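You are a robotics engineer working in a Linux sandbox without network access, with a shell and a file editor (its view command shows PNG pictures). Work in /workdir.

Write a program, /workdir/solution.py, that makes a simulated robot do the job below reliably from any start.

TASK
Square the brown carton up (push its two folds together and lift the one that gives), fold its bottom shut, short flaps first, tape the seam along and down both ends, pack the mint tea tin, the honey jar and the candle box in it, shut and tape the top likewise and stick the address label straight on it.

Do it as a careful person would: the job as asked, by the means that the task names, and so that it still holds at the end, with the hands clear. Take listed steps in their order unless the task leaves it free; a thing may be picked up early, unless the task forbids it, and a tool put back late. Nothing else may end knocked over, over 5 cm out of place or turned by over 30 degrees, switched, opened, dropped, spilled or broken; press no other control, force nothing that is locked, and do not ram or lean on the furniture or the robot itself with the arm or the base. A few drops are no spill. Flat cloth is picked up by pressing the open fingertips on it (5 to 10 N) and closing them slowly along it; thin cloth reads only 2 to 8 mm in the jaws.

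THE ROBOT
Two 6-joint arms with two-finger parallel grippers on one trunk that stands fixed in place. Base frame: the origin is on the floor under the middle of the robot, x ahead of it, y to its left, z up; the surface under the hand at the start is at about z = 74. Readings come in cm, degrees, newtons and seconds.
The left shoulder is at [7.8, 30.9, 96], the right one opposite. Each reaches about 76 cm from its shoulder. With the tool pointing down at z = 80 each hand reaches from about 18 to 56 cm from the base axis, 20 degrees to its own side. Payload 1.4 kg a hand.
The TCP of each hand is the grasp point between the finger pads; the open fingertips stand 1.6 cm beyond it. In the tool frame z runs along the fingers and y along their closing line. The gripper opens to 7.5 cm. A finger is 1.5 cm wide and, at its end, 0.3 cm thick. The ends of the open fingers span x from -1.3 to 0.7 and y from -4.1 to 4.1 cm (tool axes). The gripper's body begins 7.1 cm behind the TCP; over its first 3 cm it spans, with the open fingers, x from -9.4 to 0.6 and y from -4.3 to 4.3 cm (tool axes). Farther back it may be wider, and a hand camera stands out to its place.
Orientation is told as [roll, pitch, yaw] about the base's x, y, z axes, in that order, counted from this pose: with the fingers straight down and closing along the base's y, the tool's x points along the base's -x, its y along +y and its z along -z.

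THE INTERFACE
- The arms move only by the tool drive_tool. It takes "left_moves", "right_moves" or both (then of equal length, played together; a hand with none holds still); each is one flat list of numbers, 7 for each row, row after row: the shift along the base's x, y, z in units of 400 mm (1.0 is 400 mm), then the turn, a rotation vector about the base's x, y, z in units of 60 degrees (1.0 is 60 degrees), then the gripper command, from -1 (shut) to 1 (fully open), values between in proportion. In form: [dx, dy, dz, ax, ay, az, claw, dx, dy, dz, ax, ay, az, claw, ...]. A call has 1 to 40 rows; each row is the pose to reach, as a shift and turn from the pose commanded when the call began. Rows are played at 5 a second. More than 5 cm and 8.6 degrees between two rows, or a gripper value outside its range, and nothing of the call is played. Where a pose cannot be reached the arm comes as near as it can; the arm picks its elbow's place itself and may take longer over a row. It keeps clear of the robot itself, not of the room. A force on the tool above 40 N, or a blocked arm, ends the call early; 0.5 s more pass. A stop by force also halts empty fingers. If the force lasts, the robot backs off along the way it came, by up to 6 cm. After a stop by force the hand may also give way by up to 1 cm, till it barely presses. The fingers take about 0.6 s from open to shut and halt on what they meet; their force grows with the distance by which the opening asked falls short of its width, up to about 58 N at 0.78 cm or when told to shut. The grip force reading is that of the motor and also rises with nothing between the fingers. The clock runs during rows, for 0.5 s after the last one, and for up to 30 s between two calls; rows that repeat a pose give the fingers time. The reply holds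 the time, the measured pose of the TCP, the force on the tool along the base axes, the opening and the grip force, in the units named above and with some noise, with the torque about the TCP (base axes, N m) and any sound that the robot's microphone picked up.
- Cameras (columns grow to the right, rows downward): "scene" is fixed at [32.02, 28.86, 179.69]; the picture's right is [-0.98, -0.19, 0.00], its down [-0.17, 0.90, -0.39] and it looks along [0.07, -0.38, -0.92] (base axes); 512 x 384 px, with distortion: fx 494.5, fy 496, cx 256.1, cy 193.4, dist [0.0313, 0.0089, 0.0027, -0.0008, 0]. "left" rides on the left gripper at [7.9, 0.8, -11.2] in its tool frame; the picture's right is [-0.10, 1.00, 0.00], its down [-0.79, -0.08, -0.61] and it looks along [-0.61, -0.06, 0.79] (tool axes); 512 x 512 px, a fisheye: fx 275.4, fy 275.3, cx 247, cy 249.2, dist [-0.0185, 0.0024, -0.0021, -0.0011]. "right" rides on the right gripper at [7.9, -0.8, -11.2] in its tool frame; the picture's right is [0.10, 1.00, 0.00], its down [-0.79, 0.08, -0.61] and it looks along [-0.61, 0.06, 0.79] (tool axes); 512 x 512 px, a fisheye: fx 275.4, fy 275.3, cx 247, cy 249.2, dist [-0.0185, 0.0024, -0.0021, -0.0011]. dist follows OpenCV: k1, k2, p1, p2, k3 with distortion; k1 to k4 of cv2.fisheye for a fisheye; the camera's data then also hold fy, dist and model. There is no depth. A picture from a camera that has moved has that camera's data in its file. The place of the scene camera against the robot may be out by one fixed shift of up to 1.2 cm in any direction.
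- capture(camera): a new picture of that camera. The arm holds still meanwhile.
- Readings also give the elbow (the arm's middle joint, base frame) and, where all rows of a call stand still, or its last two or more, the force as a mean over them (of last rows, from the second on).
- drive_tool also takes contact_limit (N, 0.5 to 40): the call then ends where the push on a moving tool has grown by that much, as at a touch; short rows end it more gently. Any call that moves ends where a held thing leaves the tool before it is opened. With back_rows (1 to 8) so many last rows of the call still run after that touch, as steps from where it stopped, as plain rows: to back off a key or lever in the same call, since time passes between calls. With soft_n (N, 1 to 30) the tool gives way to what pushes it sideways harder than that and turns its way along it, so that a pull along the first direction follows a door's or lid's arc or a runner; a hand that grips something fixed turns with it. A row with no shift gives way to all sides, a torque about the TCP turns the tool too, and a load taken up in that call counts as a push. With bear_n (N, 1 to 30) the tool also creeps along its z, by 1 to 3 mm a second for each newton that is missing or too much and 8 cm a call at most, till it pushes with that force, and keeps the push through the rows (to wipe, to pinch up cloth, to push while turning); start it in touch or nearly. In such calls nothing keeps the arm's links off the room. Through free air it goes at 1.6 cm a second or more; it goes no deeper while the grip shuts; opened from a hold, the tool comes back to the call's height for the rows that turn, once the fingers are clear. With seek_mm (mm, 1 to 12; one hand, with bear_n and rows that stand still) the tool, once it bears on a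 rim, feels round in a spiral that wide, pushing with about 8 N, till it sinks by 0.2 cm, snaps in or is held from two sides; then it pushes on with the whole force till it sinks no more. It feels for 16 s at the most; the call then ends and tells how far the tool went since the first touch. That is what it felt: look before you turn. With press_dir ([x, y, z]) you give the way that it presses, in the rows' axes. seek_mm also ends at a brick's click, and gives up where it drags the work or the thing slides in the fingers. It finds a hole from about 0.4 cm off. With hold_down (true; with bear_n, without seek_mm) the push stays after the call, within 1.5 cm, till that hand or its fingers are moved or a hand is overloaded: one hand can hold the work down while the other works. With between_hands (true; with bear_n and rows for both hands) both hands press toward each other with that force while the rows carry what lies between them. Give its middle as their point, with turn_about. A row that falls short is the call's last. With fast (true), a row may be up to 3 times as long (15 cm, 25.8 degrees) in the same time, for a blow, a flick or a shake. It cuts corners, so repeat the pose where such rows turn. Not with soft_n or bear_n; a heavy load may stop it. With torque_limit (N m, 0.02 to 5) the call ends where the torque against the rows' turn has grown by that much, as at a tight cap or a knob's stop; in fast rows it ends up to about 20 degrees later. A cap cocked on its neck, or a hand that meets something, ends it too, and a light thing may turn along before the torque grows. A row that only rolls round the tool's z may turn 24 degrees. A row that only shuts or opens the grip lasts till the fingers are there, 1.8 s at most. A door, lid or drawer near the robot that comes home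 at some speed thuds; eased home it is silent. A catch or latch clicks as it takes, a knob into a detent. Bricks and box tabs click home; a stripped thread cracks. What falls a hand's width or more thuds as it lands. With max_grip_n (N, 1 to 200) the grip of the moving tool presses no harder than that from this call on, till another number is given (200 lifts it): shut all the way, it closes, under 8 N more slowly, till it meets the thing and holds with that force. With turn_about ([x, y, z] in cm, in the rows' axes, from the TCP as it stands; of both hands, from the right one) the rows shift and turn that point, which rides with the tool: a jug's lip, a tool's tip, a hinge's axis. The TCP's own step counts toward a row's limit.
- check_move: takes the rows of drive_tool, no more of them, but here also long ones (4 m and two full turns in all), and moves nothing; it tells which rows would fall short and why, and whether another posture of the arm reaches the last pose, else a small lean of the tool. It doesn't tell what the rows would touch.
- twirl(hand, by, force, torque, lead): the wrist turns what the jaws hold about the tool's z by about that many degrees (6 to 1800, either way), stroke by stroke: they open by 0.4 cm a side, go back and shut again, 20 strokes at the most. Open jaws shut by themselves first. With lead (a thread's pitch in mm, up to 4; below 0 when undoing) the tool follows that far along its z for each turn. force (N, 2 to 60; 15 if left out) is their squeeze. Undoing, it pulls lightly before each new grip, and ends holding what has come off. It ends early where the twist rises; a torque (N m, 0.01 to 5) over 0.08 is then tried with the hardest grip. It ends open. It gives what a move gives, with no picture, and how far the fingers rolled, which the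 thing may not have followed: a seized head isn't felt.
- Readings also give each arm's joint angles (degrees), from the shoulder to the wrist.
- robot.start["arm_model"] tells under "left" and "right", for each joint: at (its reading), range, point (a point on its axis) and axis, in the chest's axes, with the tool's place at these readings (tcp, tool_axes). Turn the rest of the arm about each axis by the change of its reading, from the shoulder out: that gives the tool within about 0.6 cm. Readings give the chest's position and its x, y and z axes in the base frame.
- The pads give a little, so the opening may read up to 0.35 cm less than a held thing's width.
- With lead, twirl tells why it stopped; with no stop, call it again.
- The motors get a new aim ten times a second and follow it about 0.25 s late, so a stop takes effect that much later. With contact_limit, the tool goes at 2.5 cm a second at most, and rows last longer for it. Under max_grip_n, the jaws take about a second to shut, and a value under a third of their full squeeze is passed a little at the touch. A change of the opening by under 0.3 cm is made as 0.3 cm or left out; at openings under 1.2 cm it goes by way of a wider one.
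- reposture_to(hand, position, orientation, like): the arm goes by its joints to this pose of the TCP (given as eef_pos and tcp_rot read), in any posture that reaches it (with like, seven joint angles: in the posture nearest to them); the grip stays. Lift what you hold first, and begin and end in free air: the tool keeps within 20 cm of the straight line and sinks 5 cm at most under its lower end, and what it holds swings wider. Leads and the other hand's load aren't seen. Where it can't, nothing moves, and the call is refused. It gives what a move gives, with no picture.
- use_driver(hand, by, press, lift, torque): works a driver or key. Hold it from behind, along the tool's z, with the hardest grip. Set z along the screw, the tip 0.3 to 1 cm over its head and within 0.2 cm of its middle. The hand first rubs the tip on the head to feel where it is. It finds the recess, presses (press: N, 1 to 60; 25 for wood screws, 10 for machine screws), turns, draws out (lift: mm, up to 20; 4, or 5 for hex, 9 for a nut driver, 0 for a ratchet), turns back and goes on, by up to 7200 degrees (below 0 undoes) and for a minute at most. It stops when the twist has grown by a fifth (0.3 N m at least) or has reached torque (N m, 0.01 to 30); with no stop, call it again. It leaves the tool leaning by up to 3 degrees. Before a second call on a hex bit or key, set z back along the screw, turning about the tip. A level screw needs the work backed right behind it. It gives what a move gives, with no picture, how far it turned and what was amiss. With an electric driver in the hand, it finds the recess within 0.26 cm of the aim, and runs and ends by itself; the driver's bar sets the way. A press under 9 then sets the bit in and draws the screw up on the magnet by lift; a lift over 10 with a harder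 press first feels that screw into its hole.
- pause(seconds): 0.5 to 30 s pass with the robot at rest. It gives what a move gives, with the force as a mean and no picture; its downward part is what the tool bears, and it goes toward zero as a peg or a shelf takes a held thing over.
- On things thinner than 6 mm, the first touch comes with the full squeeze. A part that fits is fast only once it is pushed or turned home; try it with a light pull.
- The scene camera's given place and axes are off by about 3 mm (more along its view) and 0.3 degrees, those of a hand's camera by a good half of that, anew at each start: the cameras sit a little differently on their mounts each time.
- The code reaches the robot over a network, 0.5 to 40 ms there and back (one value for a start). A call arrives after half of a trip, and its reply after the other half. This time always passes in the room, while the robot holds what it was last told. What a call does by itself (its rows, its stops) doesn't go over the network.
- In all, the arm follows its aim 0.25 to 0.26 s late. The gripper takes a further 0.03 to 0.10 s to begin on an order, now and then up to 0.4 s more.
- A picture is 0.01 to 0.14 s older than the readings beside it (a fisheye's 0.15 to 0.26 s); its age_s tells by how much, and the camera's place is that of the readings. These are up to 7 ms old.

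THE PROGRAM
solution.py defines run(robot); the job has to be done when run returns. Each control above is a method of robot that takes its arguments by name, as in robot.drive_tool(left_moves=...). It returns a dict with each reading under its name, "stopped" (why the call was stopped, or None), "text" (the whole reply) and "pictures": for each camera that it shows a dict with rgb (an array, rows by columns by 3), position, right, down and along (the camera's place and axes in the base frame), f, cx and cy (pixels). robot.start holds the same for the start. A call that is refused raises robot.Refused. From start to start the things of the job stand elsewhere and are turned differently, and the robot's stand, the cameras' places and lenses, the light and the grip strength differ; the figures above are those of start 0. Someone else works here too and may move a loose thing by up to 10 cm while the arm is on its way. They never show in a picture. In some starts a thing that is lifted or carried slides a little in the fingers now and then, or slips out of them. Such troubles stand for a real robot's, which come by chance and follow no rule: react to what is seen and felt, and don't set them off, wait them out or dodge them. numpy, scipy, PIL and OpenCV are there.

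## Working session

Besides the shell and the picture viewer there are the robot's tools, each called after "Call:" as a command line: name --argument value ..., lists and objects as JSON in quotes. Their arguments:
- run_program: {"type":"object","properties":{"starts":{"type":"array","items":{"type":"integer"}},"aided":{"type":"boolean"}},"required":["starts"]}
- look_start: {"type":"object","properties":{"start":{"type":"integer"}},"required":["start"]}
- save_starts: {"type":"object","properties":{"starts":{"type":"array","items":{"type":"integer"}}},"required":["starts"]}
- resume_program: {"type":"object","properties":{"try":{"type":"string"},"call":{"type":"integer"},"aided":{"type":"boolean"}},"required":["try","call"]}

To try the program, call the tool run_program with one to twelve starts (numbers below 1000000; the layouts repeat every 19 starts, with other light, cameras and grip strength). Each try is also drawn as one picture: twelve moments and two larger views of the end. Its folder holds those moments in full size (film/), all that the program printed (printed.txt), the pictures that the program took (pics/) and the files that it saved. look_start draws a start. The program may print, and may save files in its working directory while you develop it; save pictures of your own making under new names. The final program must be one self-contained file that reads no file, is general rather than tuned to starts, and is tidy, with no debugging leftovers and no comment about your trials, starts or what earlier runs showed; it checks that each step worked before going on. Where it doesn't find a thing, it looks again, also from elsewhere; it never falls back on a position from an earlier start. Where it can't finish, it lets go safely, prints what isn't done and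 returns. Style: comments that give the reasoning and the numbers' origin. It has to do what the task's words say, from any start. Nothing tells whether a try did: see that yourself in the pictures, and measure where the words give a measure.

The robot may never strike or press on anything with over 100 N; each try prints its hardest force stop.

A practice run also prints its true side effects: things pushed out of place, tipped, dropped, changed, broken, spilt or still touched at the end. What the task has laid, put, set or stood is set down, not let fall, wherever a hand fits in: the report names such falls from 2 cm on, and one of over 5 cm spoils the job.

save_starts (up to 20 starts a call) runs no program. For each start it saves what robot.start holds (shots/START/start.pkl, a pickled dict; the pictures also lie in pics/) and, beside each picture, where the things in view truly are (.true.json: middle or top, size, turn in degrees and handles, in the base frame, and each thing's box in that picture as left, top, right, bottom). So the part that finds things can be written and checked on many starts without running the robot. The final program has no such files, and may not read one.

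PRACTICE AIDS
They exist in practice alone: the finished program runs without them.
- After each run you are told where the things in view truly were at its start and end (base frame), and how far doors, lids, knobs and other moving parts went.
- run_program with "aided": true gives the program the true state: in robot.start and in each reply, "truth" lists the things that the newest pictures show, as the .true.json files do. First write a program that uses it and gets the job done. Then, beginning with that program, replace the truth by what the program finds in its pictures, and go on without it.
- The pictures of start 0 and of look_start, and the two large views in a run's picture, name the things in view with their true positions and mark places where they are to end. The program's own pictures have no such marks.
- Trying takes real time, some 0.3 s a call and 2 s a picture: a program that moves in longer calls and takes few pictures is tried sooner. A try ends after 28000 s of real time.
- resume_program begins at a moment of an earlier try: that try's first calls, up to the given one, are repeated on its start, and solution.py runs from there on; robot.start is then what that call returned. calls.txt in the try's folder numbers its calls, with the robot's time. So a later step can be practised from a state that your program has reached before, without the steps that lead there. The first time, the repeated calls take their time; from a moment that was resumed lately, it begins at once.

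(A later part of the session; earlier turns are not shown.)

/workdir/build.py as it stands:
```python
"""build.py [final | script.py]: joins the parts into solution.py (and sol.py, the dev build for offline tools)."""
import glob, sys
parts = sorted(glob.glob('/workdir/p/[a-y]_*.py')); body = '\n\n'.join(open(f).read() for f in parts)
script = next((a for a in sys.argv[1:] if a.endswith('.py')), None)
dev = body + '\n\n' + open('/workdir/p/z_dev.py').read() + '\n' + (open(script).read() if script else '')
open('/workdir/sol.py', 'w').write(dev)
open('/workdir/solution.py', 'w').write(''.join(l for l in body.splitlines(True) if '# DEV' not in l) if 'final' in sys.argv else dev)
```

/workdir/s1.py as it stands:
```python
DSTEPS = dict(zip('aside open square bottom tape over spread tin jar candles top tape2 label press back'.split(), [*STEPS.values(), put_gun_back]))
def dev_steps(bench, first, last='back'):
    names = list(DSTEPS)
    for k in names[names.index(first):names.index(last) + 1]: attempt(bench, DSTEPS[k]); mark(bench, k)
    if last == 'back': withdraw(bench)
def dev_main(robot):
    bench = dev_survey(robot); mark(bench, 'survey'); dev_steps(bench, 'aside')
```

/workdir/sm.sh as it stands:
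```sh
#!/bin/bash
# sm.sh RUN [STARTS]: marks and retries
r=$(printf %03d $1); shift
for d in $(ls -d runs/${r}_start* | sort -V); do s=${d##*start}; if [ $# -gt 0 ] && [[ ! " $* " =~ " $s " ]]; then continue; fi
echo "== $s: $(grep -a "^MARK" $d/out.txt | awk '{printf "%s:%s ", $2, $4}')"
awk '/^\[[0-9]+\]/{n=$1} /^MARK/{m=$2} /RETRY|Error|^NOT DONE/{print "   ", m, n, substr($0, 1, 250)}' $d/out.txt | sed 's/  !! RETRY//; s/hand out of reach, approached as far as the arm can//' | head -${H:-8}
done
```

```bash
cd /workdir && cat t2.py; (python3 t2.py 1 2 3 4 6 7 8 9 candles > /tmp/a.txt 2>&1 &) ; python3 t2.py 10 11 12 13 15 16 17 18 candles > /tmp/b.txt 2>&1; sleep 20; cat /tmp/a.txt /tmp/b.txt | sed -E 's/^([0-9]+) .*spre\|/\1/; s/@[^ ]+ //g'
```

```text
from dry import *
import copy, re, traceback
sol.check_tape = lambda b: b.note(replace(b.carton, taped=True)); sol.View = lambda *a: None; sol.sight_gun = lambda v, c, f: c; Dev.pics.append(Dev); sol.flaps_text = lambda: ''; sol.flap_angle = lambda v, c, n, a, b: (getattr(c, n), 1); Obey.pause = lambda s, **k: None
ims = []; V = '-v' in sys.argv; last = next((a for a in sys.argv[1:] if a in DSTEPS), 'back')
for n in [int(a) for a in sys.argv[1:] if a.isdigit()]:
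    b = bench_of(n); t0 = time.process_time(); b0 = copy.copy(b); b0.things = dict(b.things); shown = []; out = io.StringIO()
    def mk(b, k):
        print('MARK', k, '%.0f' % (time.process_time() - t0))
        if k in ('open', 'square', 'spread'): shown.append(([b.things['tape gun'], b.carton], {'open': (255, 0, 0), 'square': (0, 0, 255), 'spread': (0, 140, 0)}[k]))
    sol.mark = mk
    with contextlib.redirect_stdout(out):
        try: dev_steps(b, 'aside', last)
        except Trouble as e: print('!!', e, [f.name for f in traceback.extract_tb(e.__traceback__)][2:])
    L = out.getvalue().splitlines()
    if V: print('\n'.join(l for l in L if 'FLAPS' not in l and 'roller' not in l))
    else:
        s = ''; cur = {}
        for l in L:
            if l.startswith('  tips'): w = l.split(); cur[w[1]] = w[3]
            elif l.startswith('  place'): s += ' @' + ','.join(x.split('.')[0] for x in l.split()[-5:-2]) + '(%.0f)' % float(l.split()[-1])
            elif re.search(r' (hand|pack|label) .*\] ', l): s += ' ' + l.split()[-1]
            elif l.startswith('MARK'): s += (' ' + '/'.join(cur.values()) if cur else '') + ' ' + l.split()[1][:4] + '|'; cur = {}
            elif l.strip().startswith('!!'): s += ' ' + l
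        print(n, '%.0fs' % (time.process_time() - t0), s, flush=True)
    ims.append(plan_view(b0, shown, 2))
show(ims, 4)
1 1 2 1 3 1 tin| 6 3 6 3 3 jar| 47 90 56 7 8892 4 cand|
2 19 1 25 1 1 tin| 10 3 8 3 2 jar| 15 64 13 61 15 cand|
3 23 1 24 1 1 tin| 14 3 11 3 3 jar| 23 27 19 27 23 cand|
4 1 2 2 3 1 tin| 16 3 20 3 4 jar| 118 94 84 8 8776 8 cand|
6 1 3 1 8 1 tin| 8 8 7 5 7 jar| 38 20 28 5 9071 5 cand|
7 1 2 2 1 2 tin| 7 5 8 4 3 jar| 21 341 19 364 21 cand|
8 1 2 2 3 1 tin| 13 3 16 2 3 jar| 117 90 116 9 9046 7 cand|
9 25 1 28 1 1 tin| 7 3 6 2 3 jar| 15 183 18 174 20 cand|
10 19 15 20 1 8830 1 tin| 30 2 18 3 3 jar| 3378 15 45 14 13 cand|
11 1 4 1 18 1 tin| 7 8 7 7 6 jar| 19 14 16 16 18 cand|
12 1 4302 1 4321 1 tin| 9 10 8 14 9 jar| 15 6 12 8 6 cand|
13 1 5 1 12 1 tin| 7 4 4 6 9 jar| 8 4 9 4 5 cand|
15 48 2 37 1 2 tin| 8 3 13 3 3 jar| 11 17 17 15 11 cand|
16 1 2 1 5 1 tin| 4 3 4 5 3 jar| 28 9 15 8 11 cand|
17 1 3 2 7 1 tin| 8 14 9 5 8 jar| 13 16 19 7 15 cand|
18 1 2 1 5 1 tin| 7 4 6 8 8 jar| 26 10 26 4 12 cand|
```

```bash
cd /workdir && python3 t2.py 1 candles -v 2>&1 | tail -12 | cut -c1-260; grep -n "def best_hand" -A16 p/c_plan.py
```

```text
      m 43 c 1.1      m 46 c 1.7      m 34 c 3.3      m 30 c 3.9      m 22 c 5.5  pack honey jar right [ 95.7  -9.3   2.1   0.  -10.1  -3.1   9.4  -6.4  -4. ] 3
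      m 50 c 1.1      m 49 c 1.8      m 28 c 1.4      m 24 c 3.3      m 16 c 5.9  pack honey jar right [55.9 -6.4  2.1  0.  26.   0.3 11.1 -6.6 -3.7] 3
MARK jar 36
  place carton 36.6 -14.0 -55.2 cost 0.3
  place carton 37.0 -21.9 -56.0 cost 0.0
      m 14 c 0.3      m 9 c 1.3      m 10 c 1.3      m 10 c 0.3      m 10 c 0.1  pack candle box left [ 150.3    9.2    1.7   -0.4 -104.6   11.8   -6.3    0.7   -0.9] 47
      m 42 c 1.0      m 36 c 1.9      m 37 c 0.5      m 31 c -0.7      m 23 c -0.4  pack candle box right [ 39.4  -1.7   1.3  -1.  171.4  -4.8   3.7   0.8  -2.1] 90
      m 14 c -0.0      m 9 c 1.2      m 7 c 1.3      m 7 c 0.4      m 7 c 0.1  pack candle box left [118.7   3.3   1.8  -1.  -78.9   4.2  -6.1   0.8  -1.8] 56
      m 37 c 0.8      m 32 c 1.5      m 24 c 1.7      m 19 c 4.6      m 11 c 5.8  pack candle box right [-25.3   9.9   1.7  -2.   92.8   1.8   8.8   0.2  -1.5] 7
      m 48 c 3.0      m 37 c 7.6      m 27 c 3.0      m 11 c 7.6      m 45 c 6.5      m 40 c 6.9      m 34 c 7.3      m 27 c 7.9  hand take the carton by its flap left [ 1.1 41.2  0.4  3.5  5.   1.1] 3 8892
      m 40 c 1.1      m 34 c 2.1      m 38 c 1.5      m 31 c 4.5      m 24 c 6.0  pack candle box right [-48.5  -0.9   1.6  -1.7 122.   -6.4   5.8   0.7  -2. ] 4
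MARK candles 43
126:def best_hand(arms, cost, low, high, what):
127-    """The arm and the parameters with the least cost(arm, rows of parameters)."""
128-    plans = {arm: search(lambda x: cost(arm, x), low, high, 700, 4) for arm in arms}
129-    arm = min(plans, key=lambda arm: plans[arm][1])
130-    cost(arm, plans[arm][0][None]); print('  hand', what, arm.name, plans[arm][0], *['%.0f' % plan[1] for plan in plans.values()])  # DEV
131-    if plans[arm][1] > 150:
132-        raise Trouble(f'no hand can {what}')
133-    return arm, plans[arm][0]
134-
135-
136-def thread(arm, stages, gap=0, stiff=1.0, keep=400):
137-    """Picks one pose of each stage (positions, rotations, costs, space) so that all fit and the joints move little.
138-
139-    Returns the poses and their total cost.
140-    """
141-    layers = []
142-    for positions, rotations, costs, space in stages:
```

```bash
cd /workdir && python3 build.py s1.py
```

```text
(no output)
```

Call:
run_program --starts '[3002,3003,3004,3012,3016,3017,3018,3020]' --aided true

```text
start 3002: the program ran to its end; ended at 1672 s after 1712 calls; force stops 0; side effects: none; picture: runs/133_start3002/film.png
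truly, at the start (base frame, cm): brown carton middle [40.9, -18.6, 74.2], turned -93.0 degrees; mint tea tin middle [34.6, 16.5, 78.0], turned -92.0 degrees; brown carton inside top [36.7, -18.4, 81.8], turned -93.0 degrees; honey jar middle [34.4, 9.1, 77.8], turned -92.0 degrees; candle box middle [34.1, 1.7, 77.1], turned -2.0 degrees; address label middle [53.9, 17.1, 81.5], turned -107.0 degrees; brown carton front bottom flap middle [32.3, -18.1, 74.2], turned to 0.0 degrees (shut 90.0, open 0.0); brown carton left bottom flap middle [32.8, -14.7, 74.8], turned to 0.0 degrees (shut 90.0, open 0.0); brown carton back bottom flap middle [31.4, -33.1, 75.1], turned to 0.0 degrees (shut 90.0, open 0.0); brown carton left wall middle [41.1, -15.1, 74.8], turned to 2.0 degrees (shut 90.0, open 0.0); brown carton back wall middle [40.0, -33.6, 75.1], turned to 178.0 degrees (shut 90.0, open 0.0); brown carton front top flap middle [49.5, -19.1, 74.2], turned to 0.0 degrees (shut 90.0, open 0.0); brown carton left top flap middle [49.3, -15.6, 74.8], turned to 0.0 degrees (shut 90.0, open 0.0); brown carton back top flap middle [48.6, -34.1, 75.1], turned to 0.0 degrees (shut 90.0, open 0.0); red tape gun middle [44.3, -52.2, 76.9], turned -7.0 degrees; gift tray middle [34.4, 9.1, 74.7], turned -92.0 degrees
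truly, at the end (base frame, cm): brown carton middle [43.2, -14.5, 79.0], turned -55.0 degrees; address label middle [33.7, -20.0, 84.1], turned -145.0 degrees; brown carton back top flap middle [34.1, -21.6, 83.8], turned to 90.2 degrees (shut 90.0, open 0.0); brown carton right top flap middle [41.1, -25.3, 83.0], turned to 96.4 degrees (shut 90.0, open 0.0); brown carton back wall middle [30.9, -23.8, 79.0], turned to 92.4 degrees (shut 90.0, open 0.0); brown carton right wall middle [43.4, -28.4, 79.0], turned to 87.6 degrees (shut 90.0, open 0.0); red tape gun middle [44.3, -52.0, 76.9], turned -6.0 degrees; brown carton front top flap middle [40.1, -16.7, 83.9], turned to 89.1 degrees (shut 90.0, open 0.0); brown carton left top flap middle [33.0, -13.0, 83.4], turned to 89.8 degrees (shut 90.0, open 0.0); brown carton back bottom flap middle [34.1, -21.6, 74.2], turned to 90.0 degrees (shut 90.0, open 0.0); brown carton left wall middle [30.7, -10.0, 79.0], turned to 87.6 degrees (shut 90.0, open 0.0)
truly, parts that move: brown carton front bottom flap turns from 90 (shut) to 0 (open) degrees: 0 at the start, -53.1 to 90.4 on the way, 90 at the end; brown carton left bottom flap turns from 90 (shut) to 0 (open) degrees: 0 at the start, 0 to 154.3 on the way, 89.7 at the end; brown carton back bottom flap turns from 90 (shut) to 0 (open) degrees: 0 at the start, -52.6 to 90.5 on the way, 90 at the end; brown carton left wall turns from 90 (shut) to 0 (open) degrees: 2 at the start, 2 to 135 on the way, 87.6 at the end; brown carton back wall turns from 90 (shut) to 0 (open) degrees: 178 at the start, 45 to 178 on the way, 92.4 at the end; brown carton front top flap turns from 90 (shut) to 0 (open) degrees: 0 at the start, -59.5 to 90.3 on the way, 89.1 at the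 end; brown carton left top flap turns from 90 (shut) to 0 (open) degrees: 0 at the start, -63 to 106.8 on the way, 89.8 at the end; brown carton back top flap turns from 90 (shut) to 0 (open) degrees: 0 at the start, -58.5 to 90.5 on the way, 90.2 at the end
wall 2139 cpu 103

start 3003: the program ran to its end; ended at 1533 s after 1536 calls; force stops 0; side effects: none; picture: runs/133_start3003/film.png
truly, at the start (base frame, cm): brown carton middle [33.0, -18.2, 74.2], turned -116.0 degrees; mint tea tin middle [26.2, 20.3, 78.0], turned -75.0 degrees; brown carton inside top [29.2, -16.3, 81.8], turned -116.0 degrees; honey jar middle [28.1, 13.2, 77.8], turned -75.0 degrees; candle box middle [30.0, 6.0, 77.1], turned 15.0 degrees; address label middle [45.9, 7.9, 81.5], turned -99.0 degrees; brown carton left wall middle [34.6, -15.0, 74.8], turned to 2.0 degrees (shut 90.0, open 0.0); brown carton left bottom flap middle [27.2, -11.3, 74.8], turned to 0.0 degrees (shut 90.0, open 0.0); gift tray middle [28.1, 13.2, 74.7], turned -75.0 degrees; brown carton front bottom flap middle [25.3, -14.3, 74.2], turned to 0.0 degrees (shut 90.0, open 0.0); brown carton left top flap middle [42.0, -18.7, 74.8], turned to 0.0 degrees (shut 90.0, open 0.0); brown carton front top flap middle [40.7, -22.0, 74.2], turned to 0.0 degrees (shut 90.0, open 0.0); label feeder middle [48.5, 7.6, 77.7], turned -99.0 degrees; brown carton back wall middle [26.3, -31.6, 75.1], turned to 178.0 degrees (shut 90.0, open 0.0); brown carton back bottom flap middle [18.6, -27.7, 75.1], turned to 0.0 degrees (shut 90.0, open 0.0); brown carton back top flap middle [34.1, -35.4, 75.1], turned to 0.0 degrees (shut 90.0, open 0.0)
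truly, at the end (base frame, cm): brown carton middle [44.2, -19.2, 79.0], turned -62.0 degrees; address label middle [35.4, -23.8, 84.2], turned -152.0 degrees; brown carton back top flap middle [34.3, -25.2, 83.8], turned to 90.1 degrees (shut 90.0, open 0.0); brown carton right top flap middle [41.0, -29.7, 82.9], turned to 97.6 degrees (shut 90.0, open 0.0); brown carton back wall middle [31.0, -27.0, 79.0], turned to 92.4 degrees (shut 90.0, open 0.0); brown carton right wall middle [42.9, -33.0, 79.0], turned to 87.6 degrees (shut 90.0, open 0.0); red tape gun middle [35.9, -57.7, 76.9], turned -17.0 degrees; brown carton front top flap middle [40.9, -21.0, 83.9], turned to 88.9 degrees (shut 90.0, open 0.0); brown carton left top flap middle [34.3, -16.6, 83.4], turned to 89.8 degrees (shut 90.0, open 0.0); brown carton left wall middle [32.3, -13.3, 79.0], turned to 87.6 degrees (shut 90.0, open 0.0); gift tray middle [28.1, 13.2, 74.7], turned -75.0 degrees
truly, parts that move: brown carton left wall turns from 90 (shut) to 0 (open) degrees: 2 at the start, 2 to 135 on the way, 87.6 at the end; brown carton left bottom flap turns from 90 (shut) to 0 (open) degrees: 0 at the start, 0 to 160.4 on the way, 89.7 at the end; brown carton front bottom flap turns from 90 (shut) to 0 (open) degrees: 0 at the start, -46.8 to 90.5 on the way, 90 at the end; brown carton left top flap turns from 90 (shut) to 0 (open) degrees: 0 at the start, -61.8 to 106.3 on the way, 89.8 at the end; brown carton front top flap turns from 90 (shut) to 0 (open) degrees: 0 at the start, -63.4 to 88.9 on the way, 88.9 at the end; brown carton back wall turns from 90 (shut) to 0 (open) degrees: 178 at the start, 45 to 178 on the way, 92.4 at the end; brown carton back bottom flap turns from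 90 (shut) to 0 (open) degrees: 0 at the start, -59.6 to 90.5 on the way, 90 at the end; brown carton back top flap turns from 90 (shut) to 0 (open) degrees: 0 at the start, -63.6 to 90.5 on the way, 90.1 at the end
wall 1967 cpu 93

start 3004: the program ran to its end; ended at 1495 s after 1497 calls; force stops 0; side effects: none; picture: runs/133_start3004/film.png
truly, at the start (base frame, cm): brown carton middle [33.2, -12.8, 74.2], turned -94.0 degrees; mint tea tin middle [28.1, 5.7, 78.0], turned 95.0 degrees; brown carton inside top [29.0, -12.5, 81.8], turned -94.0 degrees; honey jar middle [27.5, 13.1, 77.8], turned 95.0 degrees; candle box middle [26.8, 20.5, 77.1], turned -175.0 degrees; address label middle [42.4, 10.8, 81.5], turned -73.0 degrees; brown carton back wall middle [32.1, -27.8, 75.1], turned to 178.0 degrees (shut 90.0, open 0.0); brown carton back top flap middle [40.7, -28.4, 75.1], turned to 0.0 degrees (shut 90.0, open 0.0); brown carton left wall middle [33.5, -9.3, 74.8], turned to 2.0 degrees (shut 90.0, open 0.0); brown carton front top flap middle [41.8, -13.4, 74.2], turned to 0.0 degrees (shut 90.0, open 0.0); brown carton back bottom flap middle [23.5, -27.1, 75.1], turned to 0.0 degrees (shut 90.0, open 0.0); brown carton left top flap middle [41.7, -9.9, 74.8], turned to 0.0 degrees (shut 90.0, open 0.0); brown carton front bottom flap middle [24.6, -12.2, 74.2], turned to 0.0 degrees (shut 90.0, open 0.0); brown carton left bottom flap middle [25.3, -8.7, 74.8], turned to 0.0 degrees (shut 90.0, open 0.0); gift tray middle [27.5, 13.1, 74.7], turned 95.0 degrees; label feeder middle [44.9, 11.6, 77.7], turned -73.0 degrees
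truly, at the end (base frame, cm): brown carton middle [44.7, -15.7, 79.0], turned -57.0 degrees; address label middle [36.4, -20.9, 84.0], turned -147.0 degrees; red tape gun middle [35.3, -52.7, 76.9], turned 11.0 degrees; brown carton back top flap middle [35.3, -22.5, 83.8], turned to 90.2 degrees (shut 90.0, open 0.0); brown carton right top flap middle [42.3, -26.4, 83.4], turned to 89.9 degrees (shut 90.0, open 0.0); brown carton back wall middle [32.1, -24.6, 79.0], turned to 92.5 degrees (shut 90.0, open 0.0); brown carton right wall middle [44.5, -29.5, 79.0], turned to 87.5 degrees (shut 90.0, open 0.0); brown carton front top flap middle [41.5, -17.8, 83.8], turned to 90.1 degrees (shut 90.0, open 0.0); brown carton left top flap middle [34.5, -13.9, 83.4], turned to 89.9 degrees (shut 90.0, open 0.0); brown carton back bottom flap middle [35.3, -22.5, 74.2], turned to 90.0 degrees (shut 90.0, open 0.0); brown carton left wall middle [32.3, -10.8, 79.0], turned to 87.5 degrees (shut 90.0, open 0.0); gift tray middle [27.4, 13.1, 74.7], turned 95.0 degrees
truly, parts that move: brown carton back wall turns from 90 (shut) to 0 (open) degrees: 178 at the start, 45 to 178 on the way, 92.5 at the end; brown carton back top flap turns from 90 (shut) to 0 (open) degrees: 0 at the start, -63.3 to 90.3 on the way, 90.2 at the end; brown carton left wall turns from 90 (shut) to 0 (open) degrees: 2 at the start, 2 to 135 on the way, 87.5 at the end; brown carton front top flap turns from 90 (shut) to 0 (open) degrees: 0 at the start, -61.3 to 90.1 on the way, 90.1 at the end; brown carton back bottom flap turns from 90 (shut) to 0 (open) degrees: 0 at the start, -51.8 to 90.5 on the way, 90 at the end; brown carton left top flap turns from 90 (shut) to 0 (open) degrees: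 0 at the start, -59.2 to 105.6 on the way, 89.9 at the end; brown carton front bottom flap turns from 90 (shut) to 0 (open) degrees: 0 at the start, -54.1 to 90.4 on the way, 90 at the end; brown carton left bottom flap turns from 90 (shut) to 0 (open) degrees: 0 at the start, 0 to 153.7 on the way, 89.7 at the end
wall 1893 cpu 89

start 3012: the program ran to its end; ended at 1517 s after 1592 calls; force stops 0; side effects: none; picture: runs/133_start3012/film.png
truly, at the start (base frame, cm): brown carton middle [44.2, -20.5, 74.2], turned -89.0 degrees; mint tea tin middle [30.5, 5.9, 78.0], turned 1.0 degrees; brown carton inside top [40.0, -20.6, 81.8], turned -89.0 degrees; honey jar middle [37.9, 6.1, 77.8], turned 1.0 degrees; candle box middle [45.3, 6.2, 77.1], turned 91.0 degrees; address label middle [55.4, 10.3, 81.5], turned -78.0 degrees; brown carton front bottom flap middle [35.6, -20.7, 74.2], turned to 0.0 degrees (shut 90.0, open 0.0); brown carton left bottom flap middle [35.9, -17.2, 74.8], turned to 0.0 degrees (shut 90.0, open 0.0); brown carton back bottom flap middle [35.9, -35.7, 75.1], turned to 0.0 degrees (shut 90.0, open 0.0); brown carton left wall middle [44.1, -17.0, 74.8], turned to 2.0 degrees (shut 90.0, open 0.0); brown carton right bottom flap middle [36.4, -39.2, 74.4], turned to -0.0 degrees (shut 90.0, open 0.0); brown carton back wall middle [44.6, -35.5, 75.1], turned to 178.0 degrees (shut 90.0, open 0.0); brown carton left top flap middle [52.4, -16.8, 74.8], turned to 0.0 degrees (shut 90.0, open 0.0); brown carton front top flap middle [52.8, -20.3, 74.2], turned to 0.0 degrees (shut 90.0, open 0.0); brown carton back top flap middle [53.2, -35.3, 75.1], turned to 0.0 degrees (shut 90.0, open 0.0); brown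 carton right top flap middle [52.9, -38.8, 74.4], turned to -0.0 degrees (shut 90.0, open 0.0)
truly, at the end (base frame, cm): brown carton middle [45.0, -14.7, 79.0], turned -56.0 degrees; address label middle [36.8, -19.2, 84.1], turned -146.0 degrees; brown carton back top flap middle [35.7, -21.6, 83.8], turned to 90.2 degrees (shut 90.0, open 0.0); brown carton right top flap middle [42.7, -25.4, 83.0], turned to 95.8 degrees (shut 90.0, open 0.0); brown carton back wall middle [32.6, -23.7, 79.0], turned to 92.5 degrees (shut 90.0, open 0.0); red tape gun middle [43.4, -54.6, 76.9], turned 19.0 degrees; brown carton right wall middle [45.0, -28.5, 79.0], turned to 87.5 degrees (shut 90.0, open 0.0); brown carton front top flap middle [41.8, -16.8, 83.8], turned to 89.8 degrees (shut 90.0, open 0.0); brown carton left wall middle [32.6, -9.9, 79.0], turned to 87.5 degrees (shut 90.0, open 0.0); brown carton front bottom flap middle [41.8, -16.8, 74.2], turned to 90.0 degrees (shut 90.0, open 0.0)
truly, parts that move: brown carton front bottom flap turns from 90 (shut) to 0 (open) degrees: 0 at the start, -55.6 to 90.5 on the way, 90 at the end; brown carton left bottom flap turns from 90 (shut) to 0 (open) degrees: 0 at the start, 0 to 156.8 on the way, 89.7 at the end; brown carton back bottom flap turns from 90 (shut) to 0 (open) degrees: 0 at the start, -49.9 to 90 on the way, 90 at the end; brown carton left wall turns from 90 (shut) to 0 (open) degrees: 2 at the start, 2 to 135 on the way, 87.5 at the end; brown carton right bottom flap turns from 90 (shut) to 0 (open) degrees: -0 at the start, -0 to 159.3 on the way, 93.3 at the end; brown carton back wall turns from 90 (shut) to 0 (open) degrees: 178 at the start, 45 to 178 on the way, 92.5 at the end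; brown carton left top flap turns from 90 (shut) to 0 (open) degrees: 0 at the start, -58.9 to 106.1 on the way, 89.9 at the end; brown carton front top flap turns from 90 (shut) to 0 (open) degrees: 0 at the start, -72.4 to 89.8 on the way, 89.8 at the end
wall 1927 cpu 94

start 3016: the program ran to its end; ended at 1455 s after 1517 calls; force stops 0; side effects: none; picture: runs/133_start3016/film.png
truly, at the start (base frame, cm): brown carton middle [27.3, -21.2, 74.2], turned -84.0 degrees; mint tea tin middle [27.8, 3.5, 78.0], turned 82.0 degrees; brown carton inside top [23.1, -21.7, 81.8], turned -84.0 degrees; honey jar middle [28.8, 10.8, 77.8], turned 82.0 degrees; candle box middle [29.9, 18.2, 77.1], turned 172.0 degrees; address label middle [44.9, 10.5, 81.5], turned -87.0 degrees; brown carton left top flap middle [35.1, -16.9, 74.8], turned to 0.0 degrees (shut 90.0, open 0.0); brown carton front top flap middle [35.9, -20.3, 74.2], turned to 0.0 degrees (shut 90.0, open 0.0); brown carton left wall middle [26.9, -17.7, 74.8], turned to 2.0 degrees (shut 90.0, open 0.0); brown carton back top flap middle [37.4, -35.2, 75.1], turned to 0.0 degrees (shut 90.0, open 0.0); brown carton left bottom flap middle [18.7, -18.6, 74.8], turned to 0.0 degrees (shut 90.0, open 0.0); brown carton back wall middle [28.9, -36.1, 75.1], turned to 178.0 degrees (shut 90.0, open 0.0); brown carton front bottom flap middle [18.7, -22.2, 74.2], turned to 0.0 degrees (shut 90.0, open 0.0); brown carton right top flap middle [37.4, -38.8, 74.4], turned to -0.0 degrees (shut 90.0, open 0.0); brown carton right wall middle [29.2, -39.7, 74.4], turned to 2.0 degrees (shut 90.0, open 0.0); brown carton back bottom flap middle [20.3, -37.1, 75.1], turned to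 0.0 degrees (shut 90.0, open 0.0)
truly, at the end (base frame, cm): brown carton middle [43.8, -16.8, 79.0], turned -57.0 degrees; address label middle [35.4, -21.6, 84.3], turned -147.0 degrees; brown carton back top flap middle [34.4, -23.6, 83.8], turned to 90.2 degrees (shut 90.0, open 0.0); brown carton right top flap middle [41.3, -27.5, 83.1], turned to 94.1 degrees (shut 90.0, open 0.0); brown carton back wall middle [31.2, -25.6, 79.0], turned to 92.4 degrees (shut 90.0, open 0.0); red tape gun middle [33.0, -61.3, 76.9], turned -20.0 degrees; brown carton right wall middle [43.5, -30.7, 79.0], turned to 87.6 degrees (shut 90.0, open 0.0); brown carton front top flap middle [40.6, -18.9, 83.9], turned to 89.0 degrees (shut 90.0, open 0.0); brown carton back bottom flap middle [34.4, -23.6, 74.2], turned to 90.0 degrees (shut 90.0, open 0.0); brown carton left wall middle [31.4, -11.8, 79.0], turned to 87.6 degrees (shut 90.0, open 0.0)
truly, parts that move: brown carton left top flap turns from 90 (shut) to 0 (open) degrees: 0 at the start, -62.3 to 105.3 on the way, 89.8 at the end; brown carton front top flap turns from 90 (shut) to 0 (open) degrees: 0 at the start, -61 to 89 on the way, 89 at the end; brown carton left wall turns from 90 (shut) to 0 (open) degrees: 2 at the start, 2 to 135 on the way, 87.6 at the end; brown carton back top flap turns from 90 (shut) to 0 (open) degrees: 0 at the start, -53.4 to 90.4 on the way, 90.2 at the end; brown carton left bottom flap turns from 90 (shut) to 0 (open) degrees: 0 at the start, 0 to 154.1 on the way, 89.7 at the end; brown carton back wall turns from 90 (shut) to 0 (open) degrees: 178 at the start, 45 to 178 on the way, 92.4 at the end; brown carton front bottom flap turns from 90 (shut) to 0 (open) degrees: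 0 at the start, -50.1 to 90.4 on the way, 90 at the end; brown carton right top flap turns from 90 (shut) to 0 (open) degrees: -0 at the start, -60.1 to 155.4 on the way, 94.1 at the end
wall 1885 cpu 88

start 3017: the program ran to its end; ended at 1640 s after 1667 calls; force stops 0; side effects: none; picture: runs/133_start3017/film.png
truly, at the start (base frame, cm): brown carton middle [41.7, -20.1, 74.2], turned -90.0 degrees; mint tea tin middle [37.3, 1.5, 78.0], turned 86.0 degrees; brown carton inside top [37.5, -20.1, 81.8], turned -90.0 degrees; honey jar middle [37.8, 8.8, 77.8], turned 86.0 degrees; candle box middle [38.2, 16.2, 77.1], turned 176.0 degrees; address label middle [55.2, 7.8, 81.5], turned -115.0 degrees; brown carton left bottom flap middle [33.4, -16.7, 74.8], turned to 0.0 degrees (shut 90.0, open 0.0); brown carton front bottom flap middle [33.1, -20.2, 74.2], turned to 0.0 degrees (shut 90.0, open 0.0); gift tray middle [37.8, 8.8, 74.7], turned 86.0 degrees; brown carton left wall middle [41.7, -16.6, 74.8], turned to 2.0 degrees (shut 90.0, open 0.0); brown carton back bottom flap middle [33.1, -35.2, 75.1], turned to 0.0 degrees (shut 90.0, open 0.0); brown carton back wall middle [41.8, -35.1, 75.1], turned to 178.0 degrees (shut 90.0, open 0.0); brown carton left top flap middle [49.9, -16.6, 74.8], turned to 0.0 degrees (shut 90.0, open 0.0); brown carton front top flap middle [50.3, -20.1, 74.2], turned to 0.0 degrees (shut 90.0, open 0.0); brown carton back top flap middle [50.4, -35.1, 75.1], turned to 0.0 degrees (shut 90.0, open 0.0); label feeder middle [57.5, 6.7, 77.7], turned -115.0 degrees
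truly, at the end (base frame, cm): brown carton middle [44.8, -14.9, 79.0], turned -55.0 degrees; address label middle [36.6, -19.9, 84.1], turned -146.0 degrees; brown carton back top flap middle [35.7, -22.0, 83.8], turned to 90.1 degrees (shut 90.0, open 0.0); brown carton right top flap middle [42.8, -25.7, 82.9], turned to 97.5 degrees (shut 90.0, open 0.0); brown carton back wall middle [32.6, -24.1, 79.0], turned to 92.5 degrees (shut 90.0, open 0.0); brown carton right wall middle [45.0, -28.7, 79.0], turned to 87.5 degrees (shut 90.0, open 0.0); red tape gun middle [44.1, -56.2, 76.9], turned -6.0 degrees; brown carton front top flap middle [41.7, -17.1, 83.8], turned to 89.4 degrees (shut 90.0, open 0.0); brown carton left top flap middle [34.6, -13.3, 83.4], turned to 89.8 degrees (shut 90.0, open 0.0); brown carton left wall middle [32.3, -10.3, 79.0], turned to 87.5 degrees (shut 90.0, open 0.0)
truly, parts that move: brown carton left bottom flap turns from 90 (shut) to 0 (open) degrees: 0 at the start, 0 to 153.9 on the way, 89.7 at the end; brown carton front bottom flap turns from 90 (shut) to 0 (open) degrees: 0 at the start, -56.1 to 90.4 on the way, 90 at the end; brown carton left wall turns from 90 (shut) to 0 (open) degrees: 2 at the start, 2 to 135 on the way, 87.5 at the end; brown carton back bottom flap turns from 90 (shut) to 0 (open) degrees: 0 at the start, -49.8 to 90.5 on the way, 90 at the end; brown carton back wall turns from 90 (shut) to 0 (open) degrees: 178 at the start, 45 to 178 on the way, 92.5 at the end; brown carton left top flap turns from 90 (shut) to 0 (open) degrees: 0 at the start, -64 to 106.6 on the way, 89.8 at the end; brown carton front top flap turns from 90 (shut) to 0 (open) degrees: 0 at the start, -58 to 90.3 on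 the way, 89.4 at the end; brown carton back top flap turns from 90 (shut) to 0 (open) degrees: 0 at the start, -67.7 to 90.5 on the way, 90.1 at the end
wall 2098 cpu 104

start 3018: the program ran to its end; ended at 1531 s after 1561 calls; force stops 0; side effects: none; picture: runs/133_start3018/film.png
truly, at the start (base frame, cm): brown carton middle [32.5, -11.0, 74.2], turned -90.0 degrees; mint tea tin middle [26.5, 24.4, 78.0], turned -90.0 degrees; brown carton inside top [28.3, -11.0, 81.8], turned -90.0 degrees; honey jar middle [26.5, 17.0, 77.8], turned -90.0 degrees; candle box middle [26.5, 9.6, 77.1], turned 0.0 degrees; address label middle [44.4, 17.0, 81.5], turned -90.0 degrees; brown carton left bottom flap middle [24.3, -7.5, 74.8], turned to 0.0 degrees (shut 90.0, open 0.0); gift tray middle [26.5, 17.0, 74.7], turned -90.0 degrees; brown carton left wall middle [32.5, -7.5, 74.8], turned to 2.0 degrees (shut 90.0, open 0.0); brown carton front bottom flap middle [23.9, -11.0, 74.2], turned to 0.0 degrees (shut 90.0, open 0.0); label feeder middle [47.0, 17.0, 77.7], turned -90.0 degrees; brown carton left top flap middle [40.8, -7.5, 74.8], turned to 0.0 degrees (shut 90.0, open 0.0); brown carton front top flap middle [41.2, -11.0, 74.2], turned to 0.0 degrees (shut 90.0, open 0.0); brown carton back bottom flap middle [23.9, -26.0, 75.1], turned to 0.0 degrees (shut 90.0, open 0.0); brown carton back wall middle [32.5, -26.0, 75.1], turned to 178.0 degrees (shut 90.0, open 0.0); brown carton back top flap middle [41.2, -26.0, 75.1], turned to 0.0 degrees (shut 90.0, open 0.0)
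truly, at the end (base frame, cm): brown carton middle [44.5, -15.1, 79.0], turned -57.0 degrees; address label middle [35.8, -20.4, 84.3], turned -148.0 degrees; red tape gun middle [35.5, -50.2, 76.9], turned 0.0 degrees; brown carton back top flap middle [35.2, -21.9, 83.8], turned to 90.1 degrees (shut 90.0, open 0.0); brown carton right top flap middle [42.1, -25.8, 83.3], turned to 92.4 degrees (shut 90.0, open 0.0); brown carton back wall middle [32.0, -24.0, 79.0], turned to 92.5 degrees (shut 90.0, open 0.0); brown carton right wall middle [44.3, -28.9, 79.0], turned to 87.5 degrees (shut 90.0, open 0.0); brown carton front top flap middle [41.3, -17.2, 83.9], turned to 87.9 degrees (shut 90.0, open 0.0); brown carton left top flap middle [34.4, -13.3, 83.4], turned to 89.8 degrees (shut 90.0, open 0.0); gift tray middle [26.5, 17.0, 74.7], turned -90.0 degrees; label feeder middle [47.0, 17.0, 77.7], turned -90.0 degrees; brown carton left wall middle [32.2, -10.1, 79.0], turned to 87.5 degrees (shut 90.0, open 0.0)
truly, parts that move: brown carton left bottom flap turns from 90 (shut) to 0 (open) degrees: 0 at the start, 0 to 153.6 on the way, 89.7 at the end; brown carton left wall turns from 90 (shut) to 0 (open) degrees: 2 at the start, 2 to 135 on the way, 87.5 at the end; brown carton front bottom flap turns from 90 (shut) to 0 (open) degrees: 0 at the start, -52.8 to 90.4 on the way, 90 at the end; brown carton left top flap turns from 90 (shut) to 0 (open) degrees: 0 at the start, -62.8 to 105.9 on the way, 89.8 at the end; brown carton front top flap turns from 90 (shut) to 0 (open) degrees: 0 at the start, -63.4 to 87.9 on the way, 87.9 at the end; brown carton back bottom flap turns from 90 (shut) to 0 (open) degrees: 0 at the start, -52.8 to 90.4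 on the way, 90 at the end; brown carton back wall turns from 90 (shut) to 0 (open) degrees: 178 at the start, 45 to 178 on the way, 92.5 at the end; brown carton back top flap turns from 90 (shut) to 0 (open) degrees: 0 at the start, -62.9 to 90.4 on the way, 90.1 at the end
wall 1945 cpu 92

start 3020: the program ran to its end; ended at 529 s after 444 calls; force stops 0; side effects: none; picture: runs/133_start3020/film.png
truly, at the start (base frame, cm): brown carton middle [40.7, -8.1, 74.2], turned -85.0 degrees; mint tea tin middle [31.5, 24.4, 78.0], turned -90.0 degrees; brown carton inside top [36.5, -8.5, 81.8], turned -85.0 degrees; honey jar middle [31.5, 17.0, 77.8], turned -90.0 degrees; candle box middle [31.5, 9.6, 77.1], turned 0.0 degrees; address label middle [49.4, 17.0, 81.5], turned -90.0 degrees; brown carton front bottom flap middle [32.1, -8.8, 74.2], turned to 0.0 degrees (shut 90.0, open 0.0); brown carton back bottom flap middle [33.3, -23.8, 75.1], turned to 0.0 degrees (shut 90.0, open 0.0); brown carton left bottom flap middle [32.2, -5.3, 74.8], turned to 0.0 degrees (shut 90.0, open 0.0); brown carton back wall middle [41.9, -23.1, 75.1], turned to 178.0 degrees (shut 90.0, open 0.0); brown carton left wall middle [40.4, -4.6, 74.8], turned to 2.0 degrees (shut 90.0, open 0.0); brown carton front top flap middle [49.3, -7.5, 74.2], turned to 0.0 degrees (shut 90.0, open 0.0); brown carton left top flap middle [48.7, -4.0, 74.8], turned to 0.0 degrees (shut 90.0, open 0.0); brown carton back top flap middle [50.5, -22.4, 75.1], turned to 0.0 degrees (shut 90.0, open 0.0); gift tray middle [31.5, 17.0, 74.7], turned -90.0 degrees; leaflet middle [69.0, -15.0, 87.3], turned -90.0 degrees
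truly, at the end (base frame, cm): brown carton middle [35.7, -25.0, 86.4], turned -64.0 degrees; mint tea tin middle [31.5, 24.4, 78.0], turned -90.0 degrees; brown carton inside top [42.6, -21.6, 90.6], turned -64.0 degrees; honey jar middle [31.5, 17.0, 77.8], turned -90.0 degrees; candle box middle [31.5, 9.6, 77.1], turned 0.0 degrees; address label middle [49.4, 17.0, 81.5], turned -90.0 degrees; brown carton front bottom flap middle [34.7, -25.5, 94.8], turned to -17.8 degrees (shut 90.0, open 0.0); brown carton right bottom flap middle [46.1, -28.4, 90.5], turned to 94.1 degrees (shut 90.0, open 0.0); brown carton right wall middle [47.7, -31.9, 86.4], turned to 87.6 degrees (shut 90.0, open 0.0); brown carton left bottom flap middle [39.4, -15.3, 90.7], turned to 92.0 degrees (shut 90.0, open 0.0); brown carton front top flap middle [35.7, -25.0, 77.8], turned to 0.2 degrees (shut 90.0, open 0.0); red tape gun middle [38.0, -56.3, 76.9], turned 25.0 degrees; brown carton right top flap middle [47.7, -31.8, 78.2], turned to 0.8 degrees (shut 90.0, open 0.0); brown carton back bottom flap middle [51.0, -18.1, 94.8], turned to -21.5 degrees (shut 90.0, open 0.0); brown carton left wall middle [37.8, -11.8, 86.4], turned to 87.6 degrees (shut 90.0, open 0.0); brown carton back wall middle [49.8, -18.7, 86.4], turned to 92.4 degrees (shut 90.0, open 0.0)
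truly, parts that move: brown carton front bottom flap turns from 90 (shut) to 0 (open) degrees: 0 at the start, -48.4 to 0.2 on the way, -17.8 at the end; brown carton back bottom flap turns from 90 (shut) to 0 (open) degrees: 0 at the start, -56.2 to 8.2 on the way, -21.5 at the end; brown carton left bottom flap turns from 90 (shut) to 0 (open) degrees: 0 at the start, -8.8 to 151.8 on the way, 92 at the end; brown carton back wall turns from 90 (shut) to 0 (open) degrees: 178 at the start, 45 to 178 on the way, 92.4 at the end; brown carton left wall turns from 90 (shut) to 0 (open) degrees: 2 at the start, 2 to 135 on the way, 87.6 at the end; brown carton front top flap turns from 90 (shut) to 0 (open) degrees: 0 at the start, -0.3 to 4.6 on the way, 0.2 at the end; brown carton left top flap turns from 90 (shut) to 0 (open) degrees: 0 at the start, -2.1 to 0 on the way, -1.3 at the end; brown carton back top flap turns from 90 (shut) to 0 (open) degrees: 0 at the start, -0.6 to 0.1 on the way, -0.1 at the end
EXC
wall 533 cpu 45
```

```bash
cd /workdir && ./sm.sh 133 | cut -c1-230; tail -22 runs/133_start3020/out.txt | cut -c1-220
```

```text
== 3002: survey:121 aside:153 open:202 square:282 bottom:502 tape:671 over:745 spread:851 tin:897 jar:935 candles:1016 top:1350 tape2:1603 label:1652 press:1676 back:1708 
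    candles [1097]  the right hand is held up ['fold_top', 'fold_shut', 'fold_short_top_flaps', 'push_flaps', 'follow']
== 3003: survey:121 aside:149 open:200 square:280 bottom:500 tape:657 over:727 spread:833 tin:877 jar:919 candles:996 top:1212 tape2:1431 label:1474 press:1500 back:1532 
== 3004: survey:121 aside:149 open:198 square:278 bottom:500 tape:665 over:729 spread:821 tin:867 jar:909 candles:953 top:1171 tape2:1384 label:1433 press:1459 back:1493 
== 3012: survey:121 aside:153 open:202 square:282 bottom:500 tape:721 over:789 spread:889 tin:960 jar:1002 candles:1048 top:1268 tape2:1483 label:1530 press:1556 back:1588 
== 3016: survey:121 aside:149 open:198 square:278 bottom:500 tape:667 over:743 spread:839 tin:885 jar:933 candles:979 top:1195 tape2:1408 label:1457 press:1483 back:1513 
== 3017: survey:121 aside:155 open:204 square:306 bottom:522 tape:691 over:759 spread:869 tin:903 jar:943 candles:989 top:1347 tape2:1556 label:1605 press:1631 back:1663 
    open [241]  the left arm cannot reach [ 46. -21. 102.] ['square_up', 'set_square', 'shear', '__init__', 'take_flaps', 'follow']
    candles [1156]  left hand would fall short: row 3 (row 3: the arm would meet the robot's body; short by 0.5 cm and 1.0 degrees; no clear posture reaches the last pose from here; it does with the tool turned by [-11.0, 8.0, -5.
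== 3018: survey:121 aside:151 open:200 square:278 bottom:494 tape:667 over:791 spread:901 tin:945 jar:989 candles:1027 top:1239 tape2:1454 label:1503 press:1527 back:1557 
== 3020: survey:121 aside:151 open:200 square:280 
    square [376]  no hand can take the carton by its flap ['fold_bottom', 'fold_shut', 'fold_short_bottom_flaps', 'carry', 'approach', 'hover', 'best_hand']
    square [391]  no hand can take the carton by its flap ['fold_bottom', 'fold_shut', 'fold_short_bottom_flaps', 'carry', 'approach', 'hover', 'best_hand']
    square [406]  no hand can take the carton by its flap ['fold_bottom', 'fold_shut', 'fold_short_bottom_flaps', 'carry', 'approach', 'hover', 'best_hand']
    square [421]  no hand can take the carton by its flap ['fold_bottom', 'fold_shut', 'fold_short_bottom_flaps', 'carry', 'approach', 'hover', 'best_hand']
    square [440]  no hand can take the carton by its flap ['fold_bottom', 'fold_shut', 'fold_short_bottom_flaps', 'carry', 'approach', 'hover', 'best_hand']
  File "solution.py", line 2716, in attempt
    raise last
  File "solution.py", line 2710, in attempt
    return step(bench)
  File "solution.py", line 2639, in fold_bottom
    fold_shut(bench, fold_short_bottom_flaps)
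    ~~~~~~~~~^^^^^^^^^^^^^^^^^^^^^^^^^^^^^^^^
  File "solution.py", line 2114, in fold_shut
    let_go, holding = fold_short_flaps(bench), FIRM_HOLD if carton.under else 0
                      ~~~~~~~~~~~~~~~~^^^^^^^
  File "solution.py", line 2632, in fold_short_bottom_flaps
    return carry(bench, bottom_place(bench), [bench.left])
  File "solution.py", line 1910, in carry
    carton = bench.approach('carton', hover, gap=6)
  File "solution.py", line 1358, in approach
    planned = poses(thing)
  File "solution.py", line 1901, in hover
    plan[:] = arm, x = best_hand(arms, cost, (-6, -50, -1, 2.4, 5, 0), (7, 50, 1, 3.5, 48, 15), 'take the carton by its flap')
                       ~~~~~~~~~^^^^^^^^^^^^^^^^^^^^^^^^^^^^^^^^^^^^^^^^^^^^^^^^^^^^^^^^^^^^^^^^^^^^^^^^^^^^^^^^^^^^^^^^^^^^^^
  File "solution.py", line 637, in best_hand
    raise Trouble(f'no hand can {what}')
<run_path>.Trouble: no hand can take the carton by its flap
```

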